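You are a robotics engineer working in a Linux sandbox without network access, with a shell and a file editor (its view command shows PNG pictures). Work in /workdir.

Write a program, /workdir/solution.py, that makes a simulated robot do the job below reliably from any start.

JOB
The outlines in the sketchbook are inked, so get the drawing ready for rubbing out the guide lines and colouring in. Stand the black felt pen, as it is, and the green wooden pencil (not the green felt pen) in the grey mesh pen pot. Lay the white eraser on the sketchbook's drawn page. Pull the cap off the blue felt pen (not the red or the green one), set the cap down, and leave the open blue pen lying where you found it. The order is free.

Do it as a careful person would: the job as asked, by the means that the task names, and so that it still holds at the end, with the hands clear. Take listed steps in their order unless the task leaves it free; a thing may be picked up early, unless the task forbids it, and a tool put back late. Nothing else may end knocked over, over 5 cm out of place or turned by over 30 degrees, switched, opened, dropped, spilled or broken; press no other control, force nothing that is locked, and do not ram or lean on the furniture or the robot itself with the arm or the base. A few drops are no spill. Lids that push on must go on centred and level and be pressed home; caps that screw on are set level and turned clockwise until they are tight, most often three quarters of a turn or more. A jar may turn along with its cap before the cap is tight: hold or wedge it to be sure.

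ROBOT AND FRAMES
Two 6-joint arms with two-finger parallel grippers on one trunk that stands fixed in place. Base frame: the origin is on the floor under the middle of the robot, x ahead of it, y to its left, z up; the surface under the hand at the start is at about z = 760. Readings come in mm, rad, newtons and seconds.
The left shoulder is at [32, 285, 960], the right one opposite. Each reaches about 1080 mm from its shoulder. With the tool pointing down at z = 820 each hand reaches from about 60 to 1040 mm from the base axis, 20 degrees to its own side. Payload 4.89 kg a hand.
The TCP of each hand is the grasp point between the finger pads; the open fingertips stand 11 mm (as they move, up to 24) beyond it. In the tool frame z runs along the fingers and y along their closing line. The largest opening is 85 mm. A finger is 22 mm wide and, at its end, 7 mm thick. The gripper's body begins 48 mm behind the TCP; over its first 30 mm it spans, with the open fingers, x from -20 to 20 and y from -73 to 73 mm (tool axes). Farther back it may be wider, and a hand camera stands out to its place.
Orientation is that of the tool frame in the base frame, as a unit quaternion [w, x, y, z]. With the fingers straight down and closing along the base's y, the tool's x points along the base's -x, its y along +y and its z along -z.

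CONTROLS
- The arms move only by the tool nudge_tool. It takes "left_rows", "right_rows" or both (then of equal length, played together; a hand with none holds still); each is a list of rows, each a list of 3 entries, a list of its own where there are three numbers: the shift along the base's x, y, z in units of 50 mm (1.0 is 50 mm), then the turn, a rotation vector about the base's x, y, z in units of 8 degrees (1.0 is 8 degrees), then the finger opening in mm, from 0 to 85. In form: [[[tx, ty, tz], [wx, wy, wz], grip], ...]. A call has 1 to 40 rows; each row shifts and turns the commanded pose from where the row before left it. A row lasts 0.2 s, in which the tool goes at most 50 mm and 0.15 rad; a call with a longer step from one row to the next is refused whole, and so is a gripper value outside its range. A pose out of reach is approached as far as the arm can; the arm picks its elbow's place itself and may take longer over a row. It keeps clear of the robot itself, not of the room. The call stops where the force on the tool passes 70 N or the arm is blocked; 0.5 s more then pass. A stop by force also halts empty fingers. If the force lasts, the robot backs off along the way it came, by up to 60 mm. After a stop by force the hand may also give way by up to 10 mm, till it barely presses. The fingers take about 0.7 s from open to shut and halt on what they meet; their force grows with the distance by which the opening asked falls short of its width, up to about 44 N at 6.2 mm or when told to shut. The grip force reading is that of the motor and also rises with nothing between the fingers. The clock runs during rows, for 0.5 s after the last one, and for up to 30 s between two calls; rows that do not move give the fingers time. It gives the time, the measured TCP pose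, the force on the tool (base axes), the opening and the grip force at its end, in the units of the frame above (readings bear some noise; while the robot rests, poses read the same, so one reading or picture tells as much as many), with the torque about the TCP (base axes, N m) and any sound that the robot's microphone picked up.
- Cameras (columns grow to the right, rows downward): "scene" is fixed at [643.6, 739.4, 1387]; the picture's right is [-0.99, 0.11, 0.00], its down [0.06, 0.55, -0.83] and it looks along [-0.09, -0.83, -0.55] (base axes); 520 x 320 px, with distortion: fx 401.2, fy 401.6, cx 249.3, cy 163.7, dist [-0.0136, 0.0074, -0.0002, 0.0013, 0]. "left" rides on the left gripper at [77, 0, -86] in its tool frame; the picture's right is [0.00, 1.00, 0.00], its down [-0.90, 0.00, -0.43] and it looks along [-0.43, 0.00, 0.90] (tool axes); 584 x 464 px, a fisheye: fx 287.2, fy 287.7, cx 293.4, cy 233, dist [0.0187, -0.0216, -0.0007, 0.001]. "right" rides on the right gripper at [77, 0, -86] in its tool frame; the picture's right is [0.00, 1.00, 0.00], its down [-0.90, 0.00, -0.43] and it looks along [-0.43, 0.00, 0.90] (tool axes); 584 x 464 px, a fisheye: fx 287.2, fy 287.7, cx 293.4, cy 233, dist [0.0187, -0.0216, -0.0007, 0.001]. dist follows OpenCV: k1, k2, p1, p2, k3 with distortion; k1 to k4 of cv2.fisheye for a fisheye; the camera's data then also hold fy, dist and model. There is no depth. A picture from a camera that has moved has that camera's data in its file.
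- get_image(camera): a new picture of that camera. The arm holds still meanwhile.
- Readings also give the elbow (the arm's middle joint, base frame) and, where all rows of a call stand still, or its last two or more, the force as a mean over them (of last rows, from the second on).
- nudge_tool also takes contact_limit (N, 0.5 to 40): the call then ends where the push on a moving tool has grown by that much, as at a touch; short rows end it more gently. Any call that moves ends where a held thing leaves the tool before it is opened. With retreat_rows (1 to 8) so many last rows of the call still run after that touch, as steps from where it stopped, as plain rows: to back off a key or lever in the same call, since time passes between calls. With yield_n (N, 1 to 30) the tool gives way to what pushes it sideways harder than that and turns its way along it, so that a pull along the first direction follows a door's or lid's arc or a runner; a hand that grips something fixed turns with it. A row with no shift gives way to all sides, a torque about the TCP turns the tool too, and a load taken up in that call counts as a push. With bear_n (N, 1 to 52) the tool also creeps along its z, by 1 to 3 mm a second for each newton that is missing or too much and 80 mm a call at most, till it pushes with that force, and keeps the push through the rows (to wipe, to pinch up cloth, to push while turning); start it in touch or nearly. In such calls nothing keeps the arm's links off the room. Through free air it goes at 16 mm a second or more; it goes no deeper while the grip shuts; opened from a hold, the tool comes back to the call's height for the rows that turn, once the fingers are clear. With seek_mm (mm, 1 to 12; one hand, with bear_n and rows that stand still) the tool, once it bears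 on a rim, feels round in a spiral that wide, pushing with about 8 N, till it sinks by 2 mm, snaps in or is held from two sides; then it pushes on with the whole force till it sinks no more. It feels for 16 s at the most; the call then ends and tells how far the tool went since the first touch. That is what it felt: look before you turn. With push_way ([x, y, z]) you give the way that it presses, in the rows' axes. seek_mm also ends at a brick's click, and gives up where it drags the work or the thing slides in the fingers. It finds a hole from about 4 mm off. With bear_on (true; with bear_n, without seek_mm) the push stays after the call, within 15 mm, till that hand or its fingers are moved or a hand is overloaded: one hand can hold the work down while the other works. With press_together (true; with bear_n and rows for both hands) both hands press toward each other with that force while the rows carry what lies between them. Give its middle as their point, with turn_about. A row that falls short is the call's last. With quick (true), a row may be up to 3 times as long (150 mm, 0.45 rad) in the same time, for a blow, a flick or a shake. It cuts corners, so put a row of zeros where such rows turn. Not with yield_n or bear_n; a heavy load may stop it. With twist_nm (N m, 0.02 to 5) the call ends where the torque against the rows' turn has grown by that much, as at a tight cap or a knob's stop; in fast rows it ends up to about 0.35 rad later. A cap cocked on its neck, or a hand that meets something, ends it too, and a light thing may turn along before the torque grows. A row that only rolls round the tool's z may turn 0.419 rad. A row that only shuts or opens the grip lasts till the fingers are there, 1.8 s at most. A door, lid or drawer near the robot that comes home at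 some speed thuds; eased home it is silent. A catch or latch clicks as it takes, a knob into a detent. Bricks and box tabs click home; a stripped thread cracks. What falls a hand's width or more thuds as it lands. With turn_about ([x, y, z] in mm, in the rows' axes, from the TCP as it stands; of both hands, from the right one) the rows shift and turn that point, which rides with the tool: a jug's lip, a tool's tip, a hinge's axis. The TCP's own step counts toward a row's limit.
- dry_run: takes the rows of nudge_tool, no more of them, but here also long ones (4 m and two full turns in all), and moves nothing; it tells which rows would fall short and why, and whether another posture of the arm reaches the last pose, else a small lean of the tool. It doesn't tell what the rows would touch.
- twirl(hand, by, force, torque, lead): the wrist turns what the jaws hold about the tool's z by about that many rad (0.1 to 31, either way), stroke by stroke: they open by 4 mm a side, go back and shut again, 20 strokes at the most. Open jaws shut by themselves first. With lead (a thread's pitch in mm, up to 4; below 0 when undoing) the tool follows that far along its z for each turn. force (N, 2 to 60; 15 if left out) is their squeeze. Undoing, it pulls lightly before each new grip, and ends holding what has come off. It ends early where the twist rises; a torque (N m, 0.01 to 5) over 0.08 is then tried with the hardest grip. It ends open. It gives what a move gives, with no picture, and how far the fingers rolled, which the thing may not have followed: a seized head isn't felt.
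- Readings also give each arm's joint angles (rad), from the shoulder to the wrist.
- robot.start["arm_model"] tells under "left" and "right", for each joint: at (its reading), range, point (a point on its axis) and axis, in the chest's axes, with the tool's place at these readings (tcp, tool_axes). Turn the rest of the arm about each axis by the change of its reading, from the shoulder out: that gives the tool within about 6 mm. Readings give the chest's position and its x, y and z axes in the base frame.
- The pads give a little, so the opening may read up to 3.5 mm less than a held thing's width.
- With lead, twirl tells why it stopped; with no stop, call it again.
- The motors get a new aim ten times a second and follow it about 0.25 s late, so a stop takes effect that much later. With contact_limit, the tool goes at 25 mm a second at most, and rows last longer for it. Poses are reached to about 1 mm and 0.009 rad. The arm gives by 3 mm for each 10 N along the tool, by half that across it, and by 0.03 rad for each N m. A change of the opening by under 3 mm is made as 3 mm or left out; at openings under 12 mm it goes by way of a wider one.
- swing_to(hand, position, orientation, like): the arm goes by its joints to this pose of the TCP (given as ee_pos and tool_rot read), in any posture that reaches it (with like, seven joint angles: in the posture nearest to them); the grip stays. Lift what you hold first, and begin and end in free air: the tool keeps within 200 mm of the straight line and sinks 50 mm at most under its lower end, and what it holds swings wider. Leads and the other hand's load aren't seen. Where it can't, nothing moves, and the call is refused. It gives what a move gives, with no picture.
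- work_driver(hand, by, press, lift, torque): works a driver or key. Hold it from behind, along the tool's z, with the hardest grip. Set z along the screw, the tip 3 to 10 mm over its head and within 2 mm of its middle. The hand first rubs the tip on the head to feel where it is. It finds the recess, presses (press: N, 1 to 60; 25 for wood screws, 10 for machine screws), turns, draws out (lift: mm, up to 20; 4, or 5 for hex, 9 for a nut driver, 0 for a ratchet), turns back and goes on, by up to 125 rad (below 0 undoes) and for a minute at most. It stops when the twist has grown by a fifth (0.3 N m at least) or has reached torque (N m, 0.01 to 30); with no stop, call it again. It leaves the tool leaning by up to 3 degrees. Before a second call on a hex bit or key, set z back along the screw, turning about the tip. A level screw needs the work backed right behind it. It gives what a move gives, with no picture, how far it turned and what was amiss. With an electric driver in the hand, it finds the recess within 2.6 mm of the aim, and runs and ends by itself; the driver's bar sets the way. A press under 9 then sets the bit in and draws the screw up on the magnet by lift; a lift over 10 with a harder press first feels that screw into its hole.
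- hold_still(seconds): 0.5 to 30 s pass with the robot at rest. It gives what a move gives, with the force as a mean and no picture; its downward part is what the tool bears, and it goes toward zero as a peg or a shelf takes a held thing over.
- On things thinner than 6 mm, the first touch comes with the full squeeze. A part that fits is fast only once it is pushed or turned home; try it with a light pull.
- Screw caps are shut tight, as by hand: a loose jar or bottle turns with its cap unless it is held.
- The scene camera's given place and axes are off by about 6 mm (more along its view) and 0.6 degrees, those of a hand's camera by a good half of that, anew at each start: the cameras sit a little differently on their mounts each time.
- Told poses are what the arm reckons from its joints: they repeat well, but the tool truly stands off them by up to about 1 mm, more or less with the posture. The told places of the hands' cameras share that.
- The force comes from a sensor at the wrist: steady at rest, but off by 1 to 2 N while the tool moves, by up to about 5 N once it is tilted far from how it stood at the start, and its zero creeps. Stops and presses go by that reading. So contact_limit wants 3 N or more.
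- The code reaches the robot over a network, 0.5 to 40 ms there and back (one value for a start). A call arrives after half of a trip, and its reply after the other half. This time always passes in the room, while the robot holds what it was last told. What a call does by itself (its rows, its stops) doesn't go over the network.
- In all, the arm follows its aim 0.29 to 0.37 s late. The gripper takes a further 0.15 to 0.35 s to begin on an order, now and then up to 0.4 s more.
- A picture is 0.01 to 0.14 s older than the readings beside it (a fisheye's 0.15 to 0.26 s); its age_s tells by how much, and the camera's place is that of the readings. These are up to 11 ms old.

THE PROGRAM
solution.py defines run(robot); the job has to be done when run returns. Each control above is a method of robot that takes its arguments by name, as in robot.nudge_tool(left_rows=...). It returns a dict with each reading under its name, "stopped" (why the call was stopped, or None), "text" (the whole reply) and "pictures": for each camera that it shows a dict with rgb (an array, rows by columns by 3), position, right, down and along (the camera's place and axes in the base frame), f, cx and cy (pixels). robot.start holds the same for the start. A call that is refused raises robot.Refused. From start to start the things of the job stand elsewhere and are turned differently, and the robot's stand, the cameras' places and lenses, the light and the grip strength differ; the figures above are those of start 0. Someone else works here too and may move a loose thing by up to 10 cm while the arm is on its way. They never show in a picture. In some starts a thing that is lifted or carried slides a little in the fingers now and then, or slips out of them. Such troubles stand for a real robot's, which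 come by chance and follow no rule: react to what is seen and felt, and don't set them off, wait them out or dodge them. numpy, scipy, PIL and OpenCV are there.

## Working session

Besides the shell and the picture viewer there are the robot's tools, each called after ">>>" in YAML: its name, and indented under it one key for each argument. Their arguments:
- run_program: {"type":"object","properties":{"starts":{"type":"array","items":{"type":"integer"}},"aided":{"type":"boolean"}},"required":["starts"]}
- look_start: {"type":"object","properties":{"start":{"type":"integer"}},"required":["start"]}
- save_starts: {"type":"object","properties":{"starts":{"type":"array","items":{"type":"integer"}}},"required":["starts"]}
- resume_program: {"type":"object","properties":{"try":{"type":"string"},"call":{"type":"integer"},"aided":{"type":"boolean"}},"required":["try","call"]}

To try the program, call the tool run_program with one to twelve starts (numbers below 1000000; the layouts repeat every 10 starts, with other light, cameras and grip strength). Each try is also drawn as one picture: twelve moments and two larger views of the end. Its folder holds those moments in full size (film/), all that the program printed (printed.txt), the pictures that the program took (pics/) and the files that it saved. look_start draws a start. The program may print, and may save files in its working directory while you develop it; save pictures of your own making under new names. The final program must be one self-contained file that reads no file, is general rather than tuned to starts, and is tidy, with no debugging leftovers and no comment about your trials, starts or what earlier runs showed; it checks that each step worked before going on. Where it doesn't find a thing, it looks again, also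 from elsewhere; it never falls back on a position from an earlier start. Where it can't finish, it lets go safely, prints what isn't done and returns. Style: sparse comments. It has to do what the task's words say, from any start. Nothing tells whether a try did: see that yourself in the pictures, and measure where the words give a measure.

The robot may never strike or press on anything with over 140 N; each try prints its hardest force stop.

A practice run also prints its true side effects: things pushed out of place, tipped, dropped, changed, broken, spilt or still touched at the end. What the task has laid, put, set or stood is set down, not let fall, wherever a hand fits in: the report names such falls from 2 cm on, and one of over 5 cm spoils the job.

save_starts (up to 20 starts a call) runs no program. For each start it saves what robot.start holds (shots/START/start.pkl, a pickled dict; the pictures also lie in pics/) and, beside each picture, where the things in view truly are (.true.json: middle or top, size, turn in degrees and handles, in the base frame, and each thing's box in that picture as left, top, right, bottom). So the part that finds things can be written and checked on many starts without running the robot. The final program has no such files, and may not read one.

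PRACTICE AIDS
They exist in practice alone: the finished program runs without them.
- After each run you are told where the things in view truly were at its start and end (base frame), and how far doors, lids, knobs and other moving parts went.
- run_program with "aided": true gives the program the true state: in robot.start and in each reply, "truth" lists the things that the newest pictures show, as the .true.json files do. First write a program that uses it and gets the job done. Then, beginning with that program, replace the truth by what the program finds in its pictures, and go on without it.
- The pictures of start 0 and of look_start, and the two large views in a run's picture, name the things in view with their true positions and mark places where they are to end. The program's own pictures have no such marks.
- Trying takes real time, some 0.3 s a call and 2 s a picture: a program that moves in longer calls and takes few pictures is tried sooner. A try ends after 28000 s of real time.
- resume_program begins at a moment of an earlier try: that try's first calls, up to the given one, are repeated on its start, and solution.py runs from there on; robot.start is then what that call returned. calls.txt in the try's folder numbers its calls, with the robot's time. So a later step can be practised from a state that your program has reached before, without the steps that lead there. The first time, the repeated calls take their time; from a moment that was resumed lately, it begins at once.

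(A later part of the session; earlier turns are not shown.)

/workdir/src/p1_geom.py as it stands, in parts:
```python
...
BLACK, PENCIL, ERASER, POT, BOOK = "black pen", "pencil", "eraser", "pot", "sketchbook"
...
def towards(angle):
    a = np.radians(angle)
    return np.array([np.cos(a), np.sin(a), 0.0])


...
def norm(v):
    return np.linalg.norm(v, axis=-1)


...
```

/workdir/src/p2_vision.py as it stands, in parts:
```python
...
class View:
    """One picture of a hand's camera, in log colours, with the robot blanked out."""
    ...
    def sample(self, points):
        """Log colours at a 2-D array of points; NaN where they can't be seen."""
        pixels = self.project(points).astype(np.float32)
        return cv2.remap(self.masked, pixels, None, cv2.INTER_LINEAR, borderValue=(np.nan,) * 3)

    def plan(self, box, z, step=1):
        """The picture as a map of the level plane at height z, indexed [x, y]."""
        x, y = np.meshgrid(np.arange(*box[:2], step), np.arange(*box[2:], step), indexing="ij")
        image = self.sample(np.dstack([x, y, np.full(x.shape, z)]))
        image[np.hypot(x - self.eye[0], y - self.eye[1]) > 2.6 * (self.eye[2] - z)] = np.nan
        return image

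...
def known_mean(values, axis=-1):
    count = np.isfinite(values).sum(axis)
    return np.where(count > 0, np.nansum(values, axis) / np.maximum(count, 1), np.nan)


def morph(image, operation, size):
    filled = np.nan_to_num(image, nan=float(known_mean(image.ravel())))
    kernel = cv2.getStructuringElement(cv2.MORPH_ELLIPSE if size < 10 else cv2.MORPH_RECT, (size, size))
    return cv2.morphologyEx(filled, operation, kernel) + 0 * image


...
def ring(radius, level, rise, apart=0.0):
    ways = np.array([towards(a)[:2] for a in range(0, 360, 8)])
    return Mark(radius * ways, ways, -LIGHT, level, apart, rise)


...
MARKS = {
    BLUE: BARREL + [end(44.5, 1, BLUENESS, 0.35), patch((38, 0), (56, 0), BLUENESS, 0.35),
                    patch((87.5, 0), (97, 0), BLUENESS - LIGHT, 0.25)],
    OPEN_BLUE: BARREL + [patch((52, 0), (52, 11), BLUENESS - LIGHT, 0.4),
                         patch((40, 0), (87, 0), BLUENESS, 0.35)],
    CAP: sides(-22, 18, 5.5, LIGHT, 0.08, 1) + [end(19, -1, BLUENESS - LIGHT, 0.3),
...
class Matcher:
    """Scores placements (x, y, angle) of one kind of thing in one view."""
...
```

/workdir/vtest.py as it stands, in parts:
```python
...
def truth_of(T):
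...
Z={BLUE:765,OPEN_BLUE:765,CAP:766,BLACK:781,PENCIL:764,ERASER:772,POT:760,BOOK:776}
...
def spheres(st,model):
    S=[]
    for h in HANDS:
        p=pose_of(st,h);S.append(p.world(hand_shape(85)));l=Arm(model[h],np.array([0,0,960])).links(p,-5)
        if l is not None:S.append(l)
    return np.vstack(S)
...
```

```bash
cd /workdir; cat src/p2_vision.py; cat vtest.py; cat base.py; cat solution.py | tail -60
```

```text
# ---------------------------------------------------------------- vision

# Weights on log red, green and blue.
LIGHT = np.array([1, 1, 1]) / 3
BLUENESS = np.array([-0.6, -0.4, 1.0])
GREENNESS = np.array([-0.7, 1.0, -0.3])


class View:
    """One picture of a hand's camera, in log colours, with the robot blanked out."""

    def __init__(self, picture, robot_spheres=()):
        self.camera = picture
        self.eye = np.array(picture["position"], float)
        self.axes = np.array([picture["right"], picture["down"], picture["along"]], float)
        self.image = np.log(picture["rgb"].astype(np.float32) + 6.0)
        self.hidden = np.ones(self.image.shape[:2], np.uint8)
        cv2.circle(self.hidden, (int(picture["cx"]), int(picture["cy"])), int(1.06 * picture["f"]), 0, -1)
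        for *centre, radius in robot_spheres:
            ray = np.array(centre) - self.eye
            if norm(ray) > radius + 30 and ray @ self.axes[2] > 0:
                size = 1.1 * picture["f"] * np.arcsin(min(1.0, (radius + 4) / norm(ray)))
                cv2.circle(self.hidden, self.project(np.array(centre)).astype(int).tolist(), int(size), 1, -1)
        self.masked = np.where(self.hidden[..., None], np.float32(np.nan), self.image)

    def project(self, points):
        x, y, z = np.moveaxis((points - self.eye) @ self.axes.T, -1, 0)
        r = np.hypot(x, y) + 1e-9
        theta = np.minimum(np.arctan2(r, z), 1.6)
        scale = theta * (1 + theta ** 2 * np.polyval(self.camera["dist"][3::-1], theta ** 2)) / r
        return np.stack([self.camera["cx"] + self.camera["f"] * scale * x,
                         self.camera["cy"] + self.camera["fy"] * scale * y], -1)

    def sample(self, points):
        """Log colours at a 2-D array of points; NaN where they can't be seen."""
        pixels = self.project(points).astype(np.float32)
        return cv2.remap(self.masked, pixels, None, cv2.INTER_LINEAR, borderValue=(np.nan,) * 3)

    def plan(self, box, z, step=1):
        """The picture as a map of the level plane at height z, indexed [x, y]."""
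        x, y = np.meshgrid(np.arange(*box[:2], step), np.arange(*box[2:], step), indexing="ij")
        image = self.sample(np.dstack([x, y, np.full(x.shape, z)]))
        image[np.hypot(x - self.eye[0], y - self.eye[1]) > 2.6 * (self.eye[2] - z)] = np.nan
        return image

    def box(self, near=None, reach=0):
        centre = self.eye if near is None else near
        reach = reach or 1.6 * (self.eye[2] - TABLE)
        x, y = (np.clip([centre[i] - reach, centre[i] + reach], *DESK[2 * i:2 * i + 2]) for i in (0, 1))
        return tuple(int(v) for v in (x[0], max(x[1], x[0] + 8), y[0], max(y[1], y[0] + 8)))


def known_mean(values, axis=-1):
    count = np.isfinite(values).sum(axis)
    return np.where(count > 0, np.nansum(values, axis) / np.maximum(count, 1), np.nan)


def morph(image, operation, size):
    filled = np.nan_to_num(image, nan=float(known_mean(image.ravel())))
    kernel = cv2.getStructuringElement(cv2.MORPH_ELLIPSE if size < 10 else cv2.MORPH_RECT, (size, size))
    return cv2.morphologyEx(filled, operation, kernel) + 0 * image


@dataclass(eq=False)
class Mark:
    """A feature of a thing: across `points`, the colour `weights` exceed by about `level` on
    the side against `normals`. With `apart`, the two samples keep that distance."""
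    points: np.ndarray
    normals: np.ndarray
    weights: np.ndarray
    level: float
    apart: float = 0.0
    rise: float = 0.0


def edge(a, b, normal, weights, level, count=4, apart=0.0):
    return Mark(np.linspace(a, b, count), np.tile(normal, (count, 1)), weights, level, apart)


def sides(start, stop, half, weights, level, pieces):
    cuts = np.linspace(start, stop, pieces + 1)
    return [edge((a + 3, s * half), (b - 3, s * half), (0, s), weights, level)
            for a, b in zip(cuts, cuts[1:]) for s in (-1, 1)]


def end(x, facing, weights, level, half=1.0, apart=0.0):
    return edge((x, -half), (x, half), (facing, 0), weights, level, 3, apart)


def patch(inside, outside, weights, level):
    shift = np.subtract(outside, inside)
    middle = np.add(inside, outside) / 2
    return Mark(middle[None], shift[None] / norm(shift), weights, level, norm(shift))


def ring(radius, level, rise, apart=0.0):
    ways = np.array([towards(a)[:2] for a in range(0, 360, 8)])
    return Mark(radius * ways, ways, -LIGHT, level, apart, rise)


BARREL = sides(-52, 44, 4.5, BLUENESS, 0.35, 3) + [end(-52.5, -1, BLUENESS, 0.35)]
MARKS = {
    BLUE: BARREL + [end(44.5, 1, BLUENESS, 0.35), patch((38, 0), (56, 0), BLUENESS, 0.35),
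                    patch((87.5, 0), (97, 0), BLUENESS - LIGHT, 0.25)],
    OPEN_BLUE: BARREL + [patch((52, 0), (52, 11), BLUENESS - LIGHT, 0.4),
                         patch((40, 0), (87, 0), BLUENESS, 0.35)],
    CAP: sides(-22, 18, 5.5, LIGHT, 0.08, 1) + [end(19, -1, BLUENESS - LIGHT, 0.3),
                                                end(22.5, 1, BLUENESS - LIGHT, 0.3),
                                                end(-22.5, -1, LIGHT, 0.08)],
    BLACK: sides(-52, 56, 4.5, -LIGHT, 0.4, 3) + [end(-52.5, -1, -LIGHT, 0.6),
                                                  patch((-45, 0), (-62, 0), -LIGHT, 0.7),
                                                  patch((56, 0), (76, 0), -LIGHT, 0.3)],
    PENCIL: sides(-85, 64, 3.5, GREENNESS - LIGHT / 4, 0.3, 4)
    + [end(-85, -1, GREENNESS - LIGHT / 4, 0.3), end(64, 1, GREENNESS - LIGHT / 4, 0.3),
       patch((68, 0), (68, 10), -BLUENESS, 0.08)],
    ERASER: sides(-30, 30, 11, LIGHT, 0.08, 2) + [end(-30, -1, LIGHT, 0.08, 7), end(30, 1, LIGHT, 0.08, 7)]
    + [edge((-22, 3 * s), (0, 3 * s), (0, s), -LIGHT, 0.1, 8, 6) for s in (-1, 1)],
    POT: [ring(40, 0.1, POT_RIM - TABLE - 3), ring(40, 0.1, 2), ring(40, 0.2, 2, 40)],
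    BOOK: [edge((-85, 74 * s), (95, 74 * s), (0, s), LIGHT + 2 * BLUENESS, 0.15, 16) for s in (-1, 1)]
    + [edge((105, -65), (105, 65), (1, 0), LIGHT + 2 * BLUENESS, 0.15, 12),
       patch((0, -25), (0, -62), -BLUENESS, 0.6), patch((20, -32), (-20, -60), -BLUENESS, 0.6),
       patch((45, -38), (88, -50), -GREENNESS, 0.3), patch((50, 5), (88, 40), BLUENESS, 0.12)],
}
# Where in each thing the seed points of the search lie, and the score that counts as found.
SEED_AT = {BOOK: (10.0, -22.0), ERASER: (-11.0, 0.0)}
ENOUGH = {BLUE: 0.6, OPEN_BLUE: 0.6, CAP: 0.5, BLACK: 0.6, PENCIL: 0.6, ERASER: 0.5, POT: 0.55, BOOK: 0.55}


def seed_map(kind, image):
    """Places that might belong to such a thing."""
    light = (image @ LIGHT).astype(np.float32)
    if kind in (BLUE, OPEN_BLUE, PENCIL):
        colour = (image @ (GREENNESS if kind == PENCIL else BLUENESS)).astype(np.float32)
        return morph(colour, cv2.MORPH_TOPHAT, 17) > 0.12
    if kind == BLACK:
        return morph(light, cv2.MORPH_BLACKHAT, 17) > 0.5
    if kind == CAP:
        return morph(light, cv2.MORPH_TOPHAT, 17) > 0.15
    if kind == ERASER:
        return morph(light, cv2.MORPH_BLACKHAT, 11) > 0.06
    if kind == BOOK:
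        return morph((-image @ BLUENESS).astype(np.float32), cv2.MORPH_OPEN, 13) > 0.7
    return np.ones(light.shape, bool)


class Matcher:
    """Scores placements (x, y, angle) of one kind of thing in one view."""

    def __init__(self, view, kind, box, z):
        self.kind, self.origin, self.marks = kind, np.array(box[::2]), MARKS[kind]
        plans = {rise: view.plan(box, z + rise) for rise in {m.rise for m in self.marks}}
        if kind == BLACK:  # its glint would split the barrel
            plans = {0.0: np.dstack([morph(c, cv2.MORPH_OPEN, 5) for c in cv2.split(plans[0.0])])}
        self.plan = plans[min(plans)]
        maps = {}
        for m in self.marks:
            key = (m.rise, *m.weights)
            if key not in maps:
                maps[key] = cv2.GaussianBlur((plans[m.rise] @ m.weights).astype(np.float32), (3, 3), 0.7)
        self.maps = [maps[(m.rise, *m.weights)] for m in self.marks]

    def parts(self, places, apart, softness=1.0):
        turn = np.exp(1j * np.radians(places[:, 2:]))
        middle = (places[:, :2] - self.origin) @ np.array([[1], [1j]])
        out = []
        for mark, image in zip(self.marks, self.maps):
            values = []
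            for side in (-0.5, 0.5):
                p = middle + turn * ((mark.points + side * (mark.apart or apart) * mark.normals) @ [1, 1j])
                values.append(cv2.remap(image, p.imag.astype(np.float32), p.real.astype(np.float32),
                                        cv2.INTER_LINEAR, borderValue=np.nan))
            out.append(known_mean(np.tanh((values[0] - values[1]) / (mark.level * softness))))
        return np.array(out).T

    def score(self, places, apart):
        """Half the mean and half the worst of the marks; hidden marks cost a little."""
        parts = np.vstack([self.parts(chunk, apart) for chunk in np.array_split(places, len(places) // 20000 + 1)])
        hidden = np.isnan(parts).mean(1)
        worst = np.sort(np.nan_to_num(parts, nan=1.0), 1)[:, :2].mean(1)
        return np.where(hidden < 0.45, (known_mean(parts) + worst) / 2 - 0.4 * hidden, -1.0)

    def refine(self, place):
        steps = np.array(list(product((-2, -1, 0, 1, 2), repeat=3)), float)
        steps[:, 2] *= self.kind != POT
        for size, apart in ((2.0, 6.0), (1.0, 5.0), (0.5, 3.0), (0.25, 3.0)):
            tries = place + size * steps
            place = tries[np.nan_to_num(self.parts(tries, apart, 3.0), nan=0.2).mean(1).argmax()]
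        return place


def detect(view, kind, z, near=None, within=0.0):
    """The best match for a thing whose marks lie at height z, anywhere or `within` of `near`."""
    box = view.box(near, within and within + 130)
    matcher = Matcher(view, kind, box, z)
    if np.isfinite(matcher.plan[..., 0]).sum() < 1000:
        return None
    seeds = np.argwhere(seed_map(kind, matcher.plan)[::3, ::3]) * 3 + matcher.origin
    turn = {POT: 360, ERASER: 10, CAP: 10}.get(kind, 4)
    sx, sy = SEED_AT.get(kind, (0.0, 0.0))
    places = np.vstack([np.column_stack([seeds - (sx * towards(a) + sy * towards(a + 90))[:2],
                                         np.full(len(seeds), a)]) for a in range(0, 360, turn)])
    if within:
        places = places[norm(places[:, :2] - near[:2]) <= within]
    if not len(places):
        return None
    scores, best = matcher.score(places, 7.0), None
    for _ in range(4):
        start = places[scores.argmax()]
        scores[(norm(places[:, :2] - start[:2]) < 8) & (abs(wrap(places[:, 2] - start[2])) < 20)] = -2
        x, y, angle = place = matcher.refine(start)
        score = matcher.score(place[None], 5.0)[0]
        if best is None or score > best.score:
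            best = Thing(kind, np.array([x, y, z]), wrap(angle), score)
    return best


import pickle,sys,time,numpy as np
exec(open('src/p1_geom.py').read()+open('src/p2_vision.py').read())
def truth_of(T):
    o={}
    pens=sorted([t for t in T if t['name']=='felt pen'],key=lambda t:t['centre'][0])
    o[BLUE]=(pens[0]['centre'],pens[0]['yaw']+90); b=[t for t in pens if t['centre'][2]>775][0]; o[BLACK]=(b['centre'],b['yaw']+90)
    for t in T:
        if t['name']=='drawing pencil': o[PENCIL]=(t['centre'],t['yaw']-90)
        if t['name']=='eraser': o[ERASER]=(t['centre'],t['yaw'])
        if t['name']=='pen pot' and 'centre' in t: o[POT]=(t['centre'],0)
        if t['name']=='sketchbook': o[BOOK]=(np.array(t['centre'])+[-2,8,6],t['yaw']+180)
    return o
Z={BLUE:765,OPEN_BLUE:765,CAP:766,BLACK:781,PENCIL:764,ERASER:772,POT:760,BOOK:776}
def pose_of(st,h):
    q=st[h+'_tool_rot'];R=Rotation.from_quat([*q[1:],q[0]]).as_matrix();hd=bearing(R[:,1])-90
    return Pose(np.array(st[h+'_ee_pos']),hd,np.degrees(np.arctan2(R[:,2]@towards(hd),-R[2,2])))
def spheres(st,model):
    S=[]
    for h in HANDS:
        p=pose_of(st,h);S.append(p.world(hand_shape(85)));l=Arm(model[h],np.array([0,0,960])).links(p,-5)
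        if l is not None:S.append(l)
    return np.vstack(S)
if __name__=='__main__':
  kind=globals()[sys.argv[1]]
  t0=time.time()
  for s in range(10):
    D=pickle.load(open(f'runs/003_start{s}/data.pkl','rb'));tr=truth_of(D['truth']);line=f'{s}:'
    for x in D['shots']:
        v=View(x['pic'],spheres(x['state'],D['model']))
        t=detect(v,kind,Z[kind])
        c,a=tr.get(kind,([0,0,0],0))
        vis=np.isfinite(v.sample(np.array(c,float)[None,None])).all()
        if t is None: line+=f" {x['name']} None";continue
        e=t.at[:2]-c[:2]
        if norm(e)<15: line+=f" {x['name']} {t.score:.2f}({e[0]:.0f},{e[1]:.0f},{wrap(t.angle-a):.0f})"
        else: line+=f" {x['name']} {'MISS' if vis else 'x'}{t.score:.2f}"
    print(line)
  print(time.time()-t0)
import time, pickle, numpy as np, cv2
from scipy.spatial.transform import Rotation as Rot
def unit(v): v=np.asarray(v,float); return v/np.linalg.norm(v)
def qmat(q): return Rot.from_quat([q[1],q[2],q[3],q[0]]).as_matrix()
def frame(yaw,lean=0.):
    # tool x (camera side) points to -heading; lean>0: fingers point toward heading
    R=np.diag([-1.,1,-1])
    return Rot.from_euler('z',yaw,degrees=True).as_matrix()@Rot.from_euler('y',-lean,degrees=True).as_matrix()@R
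class B:
    def __init__(s,robot):
        s.r=robot; s.last=robot.start; s.g={'left':85.,'right':85.}; s.n=0
    def pose(s,h): return np.array(s.last[h+'_ee_pos']),qmat(s.last[h+'_tool_rot'])
    def rows(s,h,p,R,g,n):
        p0,R0=s.pose(h); w=Rot.from_matrix(R@R0.T).as_rotvec()
        return [[list((np.array(p)-p0)/n/50),list(np.degrees(w)/n/8),float(g)]]*n
    def go(s,step=40,rs=.12,**kw):
        T={h:kw.pop(h) for h in('left','right') if h in kw}; n=1
        for h,(p,R,g) in T.items():
            p0,R0=s.pose(h); n=max(n,int(np.ceil(np.linalg.norm(np.array(p)-p0)/step)),int(np.ceil(Rot.from_matrix(R@R0.T).magnitude()/rs)))
        t=time.time()
        s.last=s.r.nudge_tool(**{h+'_rows':s.rows(h,p,R,g,n) for h,(p,R,g) in T.items()},**kw)
        for h,(p,R,g) in T.items():
            p0,R0=s.pose(h)
            print(h,'t',s.last['t'],'rows',n,'pos',p0,'err',(p0-p).round(1),round(Rot.from_matrix(R@R0.T).magnitude(),4),'F',s.last[h+'_wrist_force'],'w',s.last[h+'_grip_width'],s.last[h+'_grasp_force'],s.last['stopped'],list(s.last.get('pictures',{})),round(time.time()-t,1))
        return s.last
    def shot(s,c,name):
        r=s.r.get_image(camera=c); pickle.dump(r,open(name+'.pkl','wb')); return r
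import time, pickle, numpy as np, cv2
from scipy.spatial.transform import Rotation as Rot
def unit(v): v=np.asarray(v,float); return v/np.linalg.norm(v)
def qmat(q): return Rot.from_quat([q[1],q[2],q[3],q[0]]).as_matrix()
def frame(yaw,lean=0.):
    # tool x (camera side) points to -heading; lean>0: fingers point toward heading
    R=np.diag([-1.,1,-1])
    return Rot.from_euler('z',yaw,degrees=True).as_matrix()@Rot.from_euler('y',-lean,degrees=True).as_matrix()@R
class B:
    def __init__(s,robot):
        s.r=robot; s.last=robot.start; s.g={'left':85.,'right':85.}; s.n=0
    def pose(s,h): return np.array(s.last[h+'_ee_pos']),qmat(s.last[h+'_tool_rot'])
    def rows(s,h,p,R,g,n):
        p0,R0=s.pose(h); w=Rot.from_matrix(R@R0.T).as_rotvec()
        return [[list((np.array(p)-p0)/n/50),list(np.degrees(w)/n/8),float(g)]]*n
    def go(s,step=40,rs=.12,**kw):
        T={h:kw.pop(h) for h in('left','right') if h in kw}; n=1
        for h,(p,R,g) in T.items():
            p0,R0=s.pose(h); n=max(n,int(np.ceil(np.linalg.norm(np.array(p)-p0)/step)),int(np.ceil(Rot.from_matrix(R@R0.T).magnitude()/rs)))
        t=time.time()
        s.last=s.r.nudge_tool(**{h+'_rows':s.rows(h,p,R,g,n) for h,(p,R,g) in T.items()},**kw)
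        for h,(p,R,g) in T.items():
            p0,R0=s.pose(h)
            print(h,'t',s.last['t'],'rows',n,'pos',p0,'err',(p0-p).round(1),round(Rot.from_matrix(R@R0.T).magnitude(),4),'F',s.last[h+'_wrist_force'],'w',s.last[h+'_grip_width'],s.last[h+'_grasp_force'],s.last['stopped'],list(s.last.get('pictures',{})),round(time.time()-t,1))
        return s.last
    def shot(s,c,name):
        r=s.r.get_image(camera=c); pickle.dump(r,open(name+'.pkl','wb')); return r
def run(robot):
    b=B(robot); shots=[]; T={}
    def shot(c,name):
        r=robot.get_image(camera=c)
        for t in r['truth']: T[(t['name'],tuple(t.get('centre',t.get('top'))))]=t
        shots.append(dict(name=name,hand=c,pic=r['pictures'][c],truth=r['truth'],state={k:v for k,v in b.last.items() if k not in('pictures','text','truth','arm_model')}))
    for t in robot.start['truth']: T[(t['name'],tuple(t.get('centre',t.get('top'))))]=t
    b.go(left=([660,400,1060],frame(0),85),right=([660,-330,1060],frame(0),85))
    shot('left','L1');shot('right','R1')
    b.go(left=([660,130,1060],frame(0),85),right=([560,-420,1060],frame(0),85))
    shot('left','L2')
    b.go(left=([860,40,1030],frame(-25,10),85))
    shot('left','L3')
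    b.go(left=([560,420,1060],frame(0),85),right=([660,-110,1060],frame(0),85))
    shot('right','R2')
    b.go(right=([560,-420,1060],frame(0),85))
    e=[t for t in T.values() if t['name']=='eraser'][-1]['centre']
    p=[t for t in T.values() if t['name']=='pen pot' and 'centre' in t][-1]['centre']
    b.go(left=([e[0]+30,e[1],1000],frame(0),85))
    b.go(left=([e[0]+30,e[1],910],frame(0),85))
    shot('left','E1')
    b.go(left=([e[0]+30,e[1],1000],frame(0),85))
    b.go(left=([p[0]+30,p[1],980],frame(0),85))
    shot('left','P1')
    b.go(left=([p[0],p[1]-30,980],frame(-90),85))
    shot('left','P2')
    if robot.start['left_ee_pos'][0]==529.1:
        for i in range(12):
            r=robot.nudge_tool(left_rows=[[[0,0,.2*(-1)**i if i>3 else 0],[0,0,0],85]]);print(r['left_ee_pos'],r['left_tool_rot'])
    pickle.dump(dict(shots=shots,truth=list(T.values()),model=robot.start['arm_model']),open('data.pkl','wb'))
```

View /workdir/start0/pics/000_scene.png

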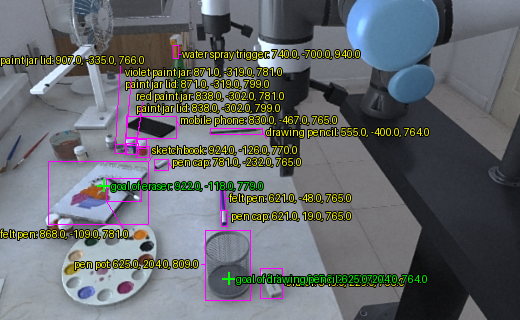

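```bash
cd /workdir; ls runs runs/003_start0 runs/003_start0/pics tmp | head -120; cat mont.py; cat fp.py
```

```text
runs:
002_start0
003_start0
003_start1
003_start2
003_start3
003_start4
003_start5
003_start6
003_start7
003_start8
003_start9

runs/003_start0:
calls.txt
data.pkl
film
film.png
pics
printed.txt
solution.py

runs/003_start0/pics:
000_left.json
000_left.png
000_right.json
000_right.png
000_scene.json
000_scene.png
002_left.json
002_left.png
003_right.json
003_right.png
006_left.json
006_left.png
008_left.json
008_left.png
011_right.json
011_right.png
016_left.json
016_left.png
019_left.json
019_left.png
022_left.json
022_left.png

tmp:
fp_BLACK.png
fp_BLUE.png
fp_ERASER.png
fp_PENCIL.png
fp_POT.png
hand.py
m.png
m2.png
ma.png
mb.png
o1
o2
pp.py
rect.py
s0.png
s1.png
s10.png
s11.png
s12.png
s13.png
s14.png
s15.png
s16.png
s17.png
s18.png
s19.png
s2.png
s3.png
s4.png
s5.png
s6.png
s7.png
s8.png
s9.png
tri.py
import sys,cv2,numpy as np
out=sys.argv[1]; cols=int(sys.argv[2]); sc=float(sys.argv[3]); ims=[cv2.imread(f) for f in sys.argv[4:]]
H=max(i.shape[0] for i in ims);W=max(i.shape[1] for i in ims)
T=[]
for f,i in zip(sys.argv[4:],ims):
    t=np.zeros((H,W,3),np.uint8);t[:i.shape[0],:i.shape[1]]=i;t=cv2.resize(t,None,fx=sc,fy=sc,interpolation=cv2.INTER_CUBIC if sc>1 else cv2.INTER_AREA);cv2.putText(t,f.split('/')[-1][:-4],(3,14),0,.5,(0,255,255),1);T.append(t)
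while len(T)%cols:T.append(np.zeros_like(T[0]))
cv2.imwrite(out,np.vstack([np.hstack(T[i:i+cols]) for i in range(0,len(T),cols)]))
from vtest import *
import glob
kind=globals()[sys.argv[1]];thr=float(sys.argv[2]);out=[]
for s in range(10):
    D=pickle.load(open(f'runs/003_start{s}/data.pkl','rb'));tr=truth_of(D['truth'])
    for x in D['shots']:
        v=View(x['pic'],spheres(x['state'],D['model']));t=detect(v,kind,Z[kind])
        if t is None or t.score<thr or norm(t.at[:2]-tr[kind][0][:2])<15: continue
        u,w=np.meshgrid(np.arange(-100,100.),np.arange(-50,50.));P=t.at+u[...,None]*towards(t.angle)+w[...,None]*towards(t.angle+90)
        im=np.nan_to_num(np.exp(v.sample(P))).clip(0,255).astype(np.uint8).copy();cv2.putText(im,f"{s}{x['name']} {t.score:.2f}",(2,12),0,.4,(255,255,0));cv2.circle(im,(100,50),2,(255,0,0));out.append((t.score,im))
out=[o[1] for o in sorted(out,key=lambda o:-o[0])[:14]]
while len(out)<14: out.append(np.zeros((100,200,3),np.uint8))
cv2.imwrite(f'tmp/fp_{sys.argv[1]}.png',np.vstack([np.hstack(out[:7]),np.hstack(out[7:])])[...,::-1])
```

```bash
cd /workdir; python3 mont.py tmp/m.png 3 0.9 runs/003_start0/pics/{002_left,003_right,006_left,008_left,011_right,019_left}.png
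```

```text
(no output)
```

View /workdir/tmp/m.png

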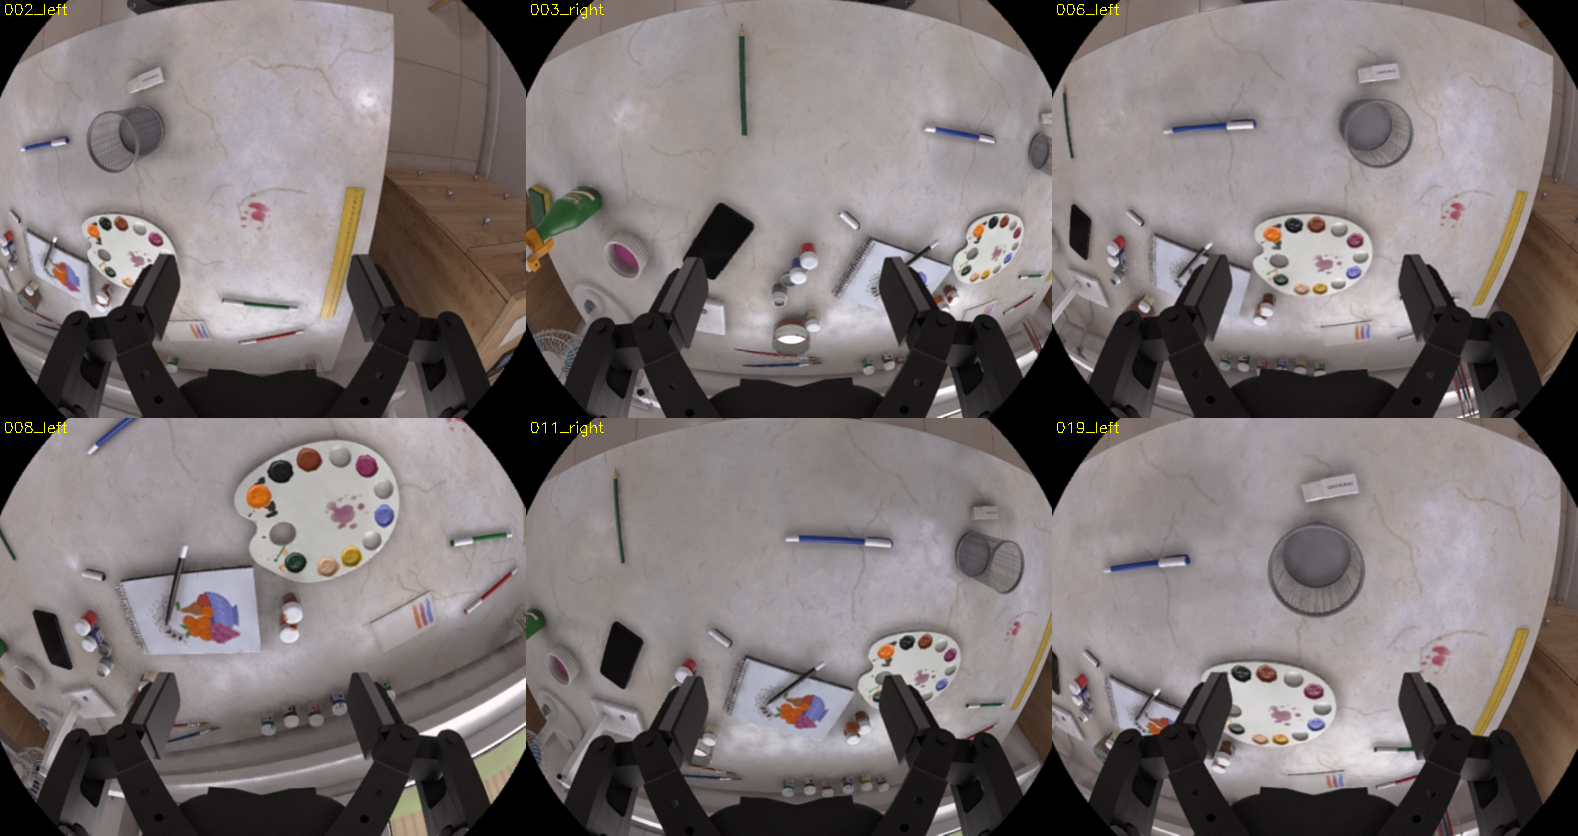

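```bash
cd /workdir; python3 mont.py tmp/m.png 5 0.6 runs/003_start{0..9}/pics/006_left.png
```

```text
[ WARN:0@0.016] global loadsave.cpp:275 findDecoder imread_('runs/003_start1/pics/006_left.png'): can't open/read file: check file path/integrity
[ WARN:0@0.016] global loadsave.cpp:275 findDecoder imread_('runs/003_start2/pics/006_left.png'): can't open/read file: check file path/integrity
[ WARN:0@0.016] global loadsave.cpp:275 findDecoder imread_('runs/003_start3/pics/006_left.png'): can't open/read file: check file path/integrity
[ WARN:0@0.016] global loadsave.cpp:275 findDecoder imread_('runs/003_start4/pics/006_left.png'): can't open/read file: check file path/integrity
[ WARN:0@0.016] global loadsave.cpp:275 findDecoder imread_('runs/003_start5/pics/006_left.png'): can't open/read file: check file path/integrity
[ WARN:0@0.016] global loadsave.cpp:275 findDecoder imread_('runs/003_start6/pics/006_left.png'): can't open/read file: check file path/integrity
[ WARN:0@0.017] global loadsave.cpp:275 findDecoder imread_('runs/003_start7/pics/006_left.png'): can't open/read file: check file path/integrity
[ WARN:0@0.018] global loadsave.cpp:275 findDecoder imread_('runs/003_start8/pics/006_left.png'): can't open/read file: check file path/integrity
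[ WARN:0@0.018] global loadsave.cpp:275 findDecoder imread_('runs/003_start9/pics/006_left.png'): can't open/read file: check file path/integrity
Traceback (most recent call last):
  File "/workdir/mont.py", line 3, in <module>
    H=max(i.shape[0] for i in ims);W=max(i.shape[1] for i in ims)
  File "/workdir/mont.py", line 3, in <genexpr>
    H=max(i.shape[0] for i in ims);W=max(i.shape[1] for i in ims)
          ^^^^^^^
AttributeError: 'NoneType' object has no attribute 'shape'
```

View /workdir/tmp/m.png

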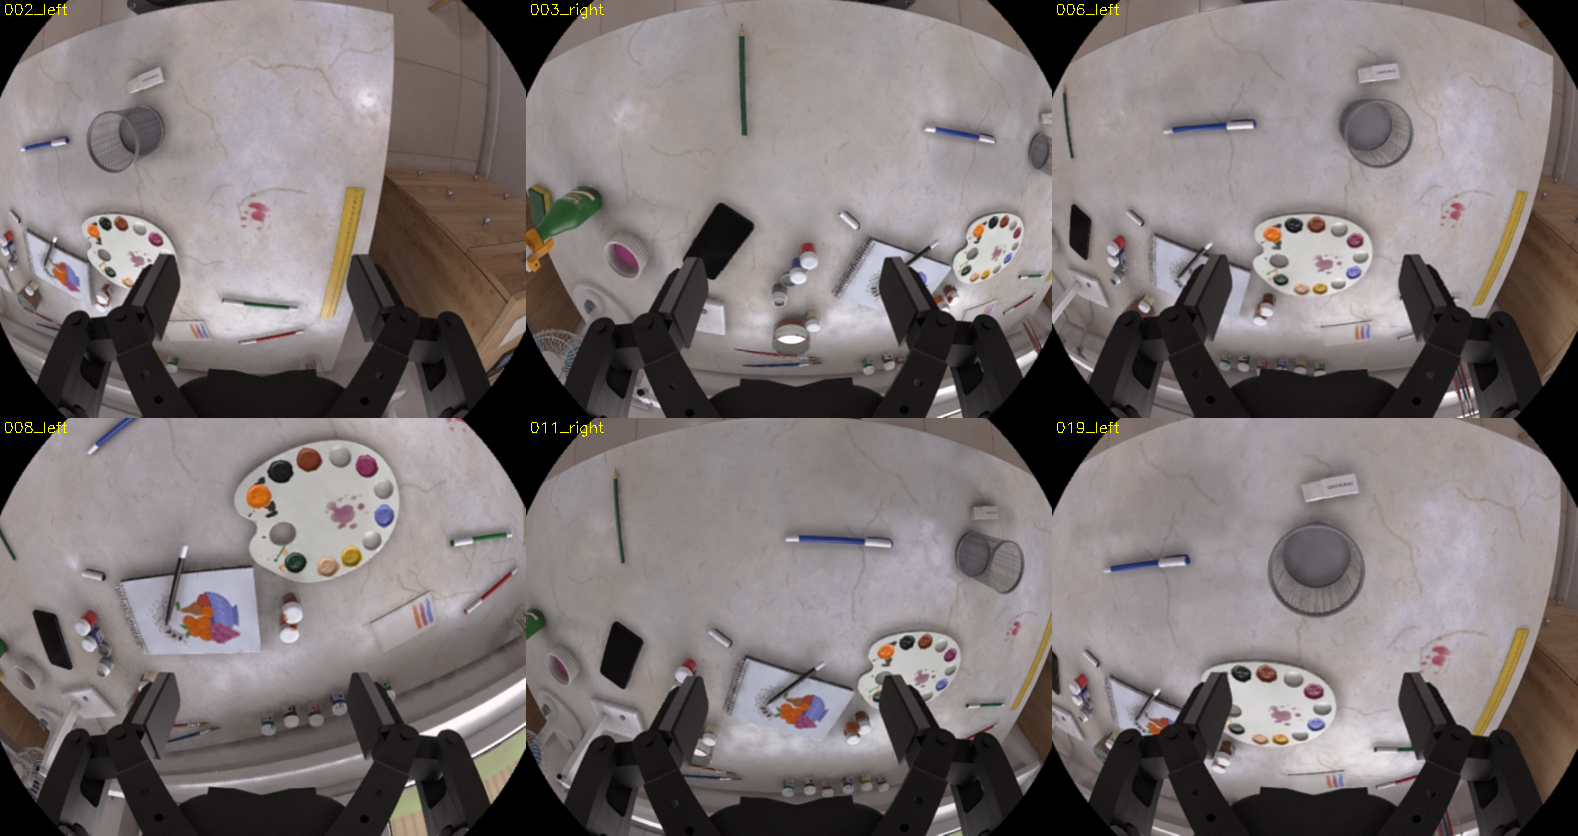

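```bash
cd /workdir; cat > tmp/l2.py <<'E'
import pickle,cv2,numpy as np
T=[]
for s in range(10):
    D=pickle.load(open(f'runs/003_start{s}/data.pkl','rb'))
    T.append(cv2.resize(D['shots'][2]['pic']['rgb'][:,:,::-1],None,fx=.6,fy=.6,interpolation=cv2.INTER_AREA))
cv2.imwrite('tmp/m.png',np.vstack([np.hstack(T[:5]),np.hstack(T[5:])]))
E
python3 tmp/l2.py
```

```text
(no output)
```

View /workdir/tmp/m.png

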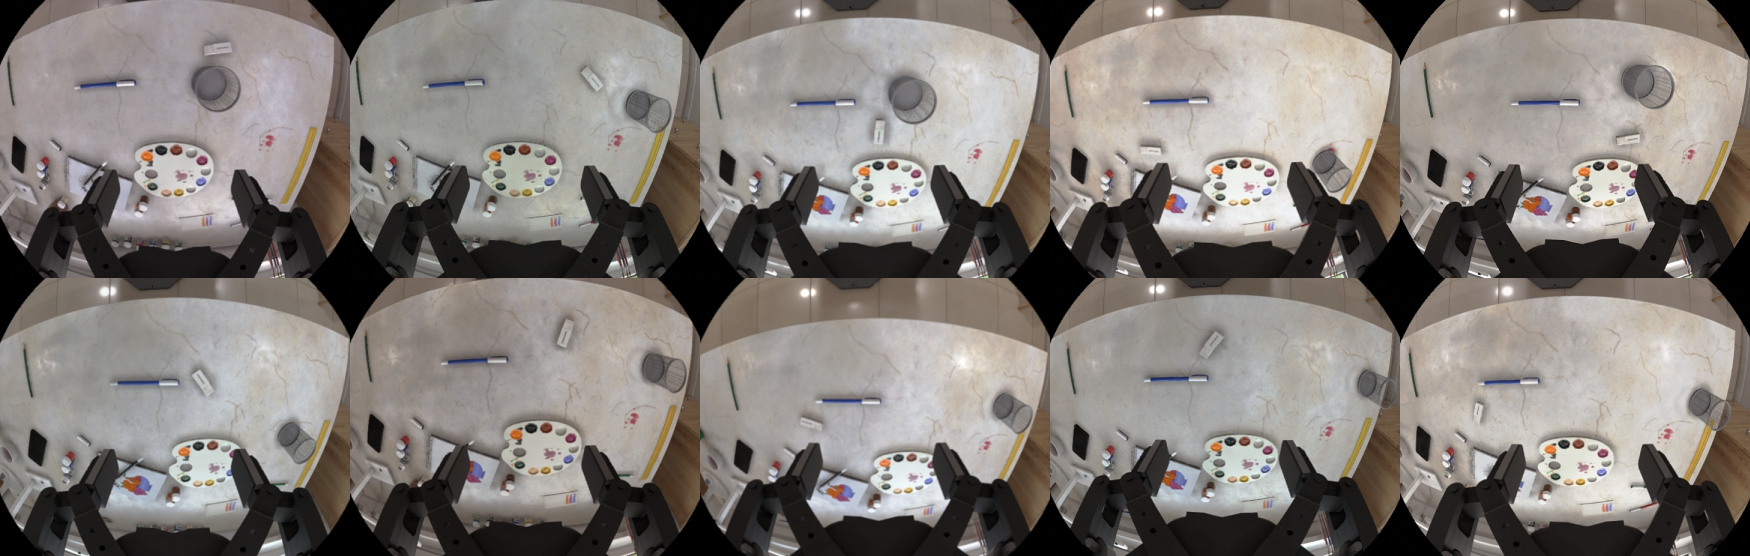

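```bash
cd /workdir; python3 - <<'E'
s=open('src/p2_vision.py').read()
s=s.replace('''        self.masked = np.where(self.hidden[..., None], np.float32(np.nan), self.image)
''','''        self.image -= np.median(self.image[::4, ::4][self.hidden[::4, ::4] == 0], axis=0)
        self.masked = np.where(self.hidden[..., None], np.float32(np.nan), self.image)
''')
s=s.replace('"""One picture of a hand\'s camera, in log colours, with the robot blanked out."""','"""One picture of a hand\'s camera, in log colours against their median, without the robot."""')
s=s.replace('''# Where in each thing the seed''','''# Points that have no hue, with the most tint that they may show.
GREY = {BLACK: (np.linspace((-45, 0), (45, 0), 12), 0.2), ERASER: (np.linspace((-26, 0), (26, 0), 12), 0.1),
        POT: (ring(20, 0, 0).points, 0.12)}
# Where in each thing the seed''')
a=s.index('class Matcher'); 
s=s[:a]+'''class Matcher:
    """Scores placements (x, y, angle) of one kind of thing in one view."""

    def __init__(self, view, kind, box, z, whole):
        self.kind, self.origin, self.marks, self.whole = kind, np.array(box[::2]), MARKS[kind], whole
        plans = {rise: view.plan(box, z + rise) for rise in {m.rise for m in self.marks}}
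        self.colours = self.plan = plans[min(plans)]
        if kind == BLACK:  # its glint would split the barrel
            self.plan = plans[0.0] = np.dstack([morph(c, cv2.MORPH_OPEN, 5) for c in cv2.split(self.plan)])
        maps = {}
        for m in self.marks:
            key = (m.rise, *m.weights)
            if key not in maps:
                maps[key] = cv2.GaussianBlur((plans[m.rise] @ m.weights).astype(np.float32), (3, 3), 0.7)
        self.maps = [maps[(m.rise, *m.weights)] for m in self.marks]

    def read(self, image, places, points):
        p = ((places[:, :2] - self.origin) @ [1, 1j])[:, None] + np.exp(1j * np.radians(places[:, 2:])) * (points @ [1, 1j])
        return cv2.remap(image, p.imag.astype(np.float32), p.real.astype(np.float32), cv2.INTER_LINEAR,
                         borderValue=(np.nan,) * 3)

    def parts(self, places, apart, softness=1.0):
        """How well each mark shows, and how much of it is hidden."""
        fits, hidden = [], []
        for mark, image in zip(self.marks, self.maps):
            shift = (mark.apart or apart) / 2 * mark.normals
            step = self.read(image, places, mark.points - shift) - self.read(image, places, mark.points + shift)
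            fits.append(known_mean(np.tanh(step / (mark.level * softness))))
            hidden.append(np.isnan(step).mean(1))
        return np.array(fits).T, np.array(hidden).T

    def score(self, places, apart):
        if len(places) > 20000:
            return np.concatenate([self.score(half, apart) for half in np.array_split(places, 2)])
        fits, hidden = self.parts(places, apart)
        worst = np.sort(np.nan_to_num(fits, nan=1.0), 1)[:, :2].mean(1)
        score = (known_mean(fits) + worst) / 2 - (0.6 * hidden.max(1) if self.whole else 0.2 * hidden.mean(1))
        if self.kind in GREY:
            points, allowed = GREY[self.kind]
            colour = np.nan_to_num(known_mean(self.read(self.colours, places, points), 1))
            score -= 3 * np.maximum(0, np.ptp(colour, axis=1) - allowed)
        return np.where(hidden.mean(1) < 0.6, score, -1.0)

    def refine(self, place):
        steps = np.array(list(product((0, -1, 1, -2, 2), repeat=3)), float)
        steps[:, 2] *= self.kind != POT
        for size, apart in ((2.0, 6.0), (1.0, 5.0), (0.5, 3.0), (0.25, 3.0)):
            tries = place + size * steps
            place = tries[np.nan_to_num(self.parts(tries, apart, 3.0)[0], nan=0.2).mean(1).argmax()]
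        return place


def detect(view, kind, z, near=None, within=0.0, whole=True):
    """The best match for a thing whose marks lie at height z, anywhere or `within` of `near`."""
    box = view.box(near, within and within + 130)
    matcher = Matcher(view, kind, box, z, whole)
'''+s[s.index('    if np.isfinite(matcher.plan[..., 0]).sum() < 1000'):]
open('src/p2_vision.py','w').write(s)
E
export PYTHONPATH=$PYTHONPATH:/workdir; for k in BLACK ERASER POT; do echo $k; python3 vtest.py $k; done
```

```text
BLACK
0: L1 MISS0.72 R1 x0.50 L2 x0.43 L3 0.84(2,-2,-0) R2 0.85(2,2,0) E1 x0.30 P1 MISS0.36 P2 x0.60
1: L1 MISS0.77 R1 x0.36 L2 x0.39 L3 0.91(1,-4,-1) R2 0.86(4,-0,0) E1 MISS0.20 P1 MISS0.39 P2 x0.42
2: L1 0.68(6,-12,1) R1 x0.39 L2 x0.52 L3 0.76(0,-8,-0) R2 0.92(-2,-7,0) E1 x0.34 P1 x0.41 P2 x0.45
3: L1 MISS0.76 R1 x0.36 L2 x0.30 L3 0.75(-2,2,0) R2 0.92(4,-0,0) E1 0.77(-5,1,0) P1 MISS0.76 P2 x0.27
4: L1 MISS0.76 R1 MISS0.49 L2 MISS0.67 L3 0.76(4,-3,-0) R2 0.95(0,-1,0) E1 0.68(8,-8,179) P1 x0.35 P2 x0.41
5: L1 0.69(9,-6,0) R1 MISS0.47 L2 MISS0.68 L3 0.76(5,-6,0) R2 0.95(-7,-2,0) E1 x0.41 P1 MISS0.68 P2 x0.18
6: L1 MISS0.68 R1 MISS0.55 L2 x0.51 L3 0.82(3,-5,0) R2 0.91(-2,-4,0) E1 x0.47 P1 MISS0.10 P2 x0.55
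7: L1 MISS0.49 R1 x0.37 L2 MISS0.74 L3 0.70(0,-1,0) R2 MISS0.77 E1 0.92(-5,-2,0) P1 MISS0.59 P2 x0.11
8: L1 MISS0.75 R1 x0.53 L2 x0.48 L3 0.79(-0,-3,-0) R2 0.93(-2,-0,0) E1 x0.28 P1 MISS0.38 P2 x-0.17
9: L1 MISS0.70 R1 x0.36 L2 x0.50 L3 0.80(4,4,0) R2 0.90(4,-2,0) E1 0.89(-2,3,0) P1 MISS0.46 P2 x0.34
22.948514938354492
ERASER
0: L1 0.88(4,2,1) R1 MISS0.43 L2 0.99(3,-1,1) L3 x0.45 R2 0.91(-2,2,0) E1 0.98(3,-1,0) P1 0.99(4,-1,1) P2 0.98(1,-0,0)
1: L1 0.97(1,1,0) R1 x0.35 L2 0.98(1,-6,1) L3 x0.44 R2 0.78(-0,3,3) E1 0.99(0,-1,0) P1 0.96(2,2,0) P2 0.82(-1,2,0)
2: L1 0.92(-1,-3,0) R1 0.68(-2,-2,2) L2 0.97(-4,-8,-0) L3 0.40(1,-6,-0) R2 0.84(-2,-4,1) E1 1.00(-1,-3,0) P1 0.99(-5,-1,0) P2 0.99(-5,3,-0)
3: L1 0.73(-4,4,2) R1 0.75(4,0,0) L2 0.92(-6,-0,1) L3 0.99(-3,3,2) R2 0.80(4,2,1) E1 1.00(-5,2,1) P1 x0.47 P2 x0.32
4: L1 0.82(-0,3,1) R1 MISS0.51 L2 0.99(-2,-5,-1) L3 x0.46 R2 0.95(-3,-1,0) E1 0.98(-1,1,0) P1 0.93(-4,1,0) P2 0.98(0,1,0)
5: L1 0.71(4,1,1) R1 MISS0.34 L2 0.98(3,-4,-1) L3 x0.34 R2 0.67(-4,2,-2) E1 0.97(3,-2,-0) P1 0.88(6,2,0) P2 x0.38
6: L1 0.98(3,1,-1) R1 MISS0.37 L2 0.97(1,-1,-0) L3 x0.47 R2 0.90(0,-5,1) E1 1.00(1,-1,0) P1 0.90(3,2,-2) P2 0.79(1,2,-2)
7: L1 0.74(-3,10,0) R1 0.90(-1,3,-1) L2 0.92(-4,3,0) L3 0.98(2,2,-1) R2 0.97(-1,2,-1) E1 0.99(-1,2,-0) P1 x0.35 P2 x0.28
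8: L1 0.86(-3,6,4) R1 0.67(2,-2,-1) L2 0.97(-4,-1,1) L3 x0.61 R2 0.88(2,0,-0) E1 0.92(-3,-2,1) P1 MISS0.30 P2 x0.33
9: L1 0.53(-2,13,-0) R1 0.96(2,1,-0) L2 0.83(-0,6,2) L3 0.94(4,6,2) R2 0.97(2,-1,1) E1 0.99(-1,4,0) P1 x0.39 P2 x0.36
49.91681098937988
POT
0: L1 0.75(6,-3,0) R1 x0.36 L2 0.75(2,1,0) L3 x0.41 R2 0.58(-1,10,0) E1 0.60(8,-2,0) P1 0.77(2,-1,0) P2 0.83(-1,-2,0)
1: L1 0.80(2,-0,0) R1 x0.42 L2 0.55(3,1,0) L3 x0.38 R2 MISS0.44 E1 0.39(-2,-4,0) P1 0.87(2,0,0) P2 0.92(-1,-1,0)
2: L1 0.77(0,-8,0) R1 MISS0.59 L2 0.74(-3,-7,0) L3 x0.44 R2 0.66(-1,4,0) E1 0.56(-2,-2,0) P1 0.87(-5,-2,0) P2 0.91(-4,1,0)
3: L1 0.60(-1,4,0) R1 x0.59 L2 0.46(-11,-2,0) L3 x0.45 R2 0.47(-6,-13,0) E1 x0.40 P1 0.74(-3,4,0) P2 0.82(2,4,0)
4: L1 0.84(0,0,0) R1 x0.47 L2 0.74(-0,-1,0) L3 x0.43 R2 0.59(-3,8,0) E1 x0.32 P1 0.84(-4,1,0) P2 0.90(1,0,0)
5: L1 0.62(9,2,0) R1 x0.50 L2 0.54(8,6,0) L3 x0.46 R2 MISS0.36 E1 MISS0.31 P1 0.76(4,-0,0) P2 0.87(-1,-4,0)
6: L1 0.78(2,2,0) R1 x0.54 L2 0.56(-1,-3,0) L3 x0.48 R2 x0.47 E1 0.37(-2,-7,0) P1 0.80(2,0,0) P2 0.91(-0,-1,0)
7: L1 0.74(-0,3,0) R1 x0.42 L2 0.62(-6,-8,0) L3 x0.46 R2 x0.39 E1 x0.32 P1 0.84(-2,1,0) P2 0.92(-0,1,0)
8: L1 0.73(-5,-2,0) R1 x0.56 L2 0.53(-3,6,0) L3 x0.43 R2 x0.42 E1 x0.28 P1 0.82(-4,0,0) P2 0.91(-2,4,0)
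9: L1 0.77(2,8,0) R1 x0.42 L2 0.57(-2,2,0) L3 x0.39 R2 x0.43 E1 x0.40 P1 0.70(0,8,0) P2 0.88(5,0,0)
46.85160970687866
```

```bash
cd /workdir; export PYTHONPATH=$PYTHONPATH:/workdir; cat > fp.py <<'E'
from vtest import *
kind=globals()[sys.argv[1]];thr=float(sys.argv[2]);out=[];good=[]
for s in range(10):
    D=pickle.load(open(f'runs/003_start{s}/data.pkl','rb'));tr=truth_of(D['truth'])
    for x in D['shots']:
        v=View(x['pic'],spheres(x['state'],D['model']));t=detect(v,kind,Z[kind])
        if t is None or t.score<thr: continue
        u,w=np.meshgrid(np.arange(-100,100.),np.arange(-50,50.));P=t.at+u[...,None]*towards(t.angle)+w[...,None]*towards(t.angle+90)
        S=v.sample(P);im=np.nan_to_num(170*np.exp(S)).clip(0,255).astype(np.uint8).copy();cv2.putText(im,f"{s}{x['name']} {t.score:.2f}",(2,12),0,.4,(255,255,0))
        cv2.putText(im,str(np.nanmean(S[49:52,70:130],(0,1)).round(2)),(2,95),0,.4,(255,255,0))
        (good if norm(t.at[:2]-tr[kind][0][:2])<15 else out).append((t.score,im))
out=[o[1] for o in sorted(out,key=lambda o:-o[0])[:14]]
while len(out)<14: out.append(np.zeros((100,200,3),np.uint8))
good=[o[1] for o in sorted(good,key=lambda o:o[0])[:7]]
cv2.imwrite(f'tmp/fp.png',np.vstack([np.hstack(out[:7]),np.hstack(out[7:]),np.hstack(good)])[...,::-1])
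E
python3 fp.py BLACK 0.5
```

```text
(no output)
```

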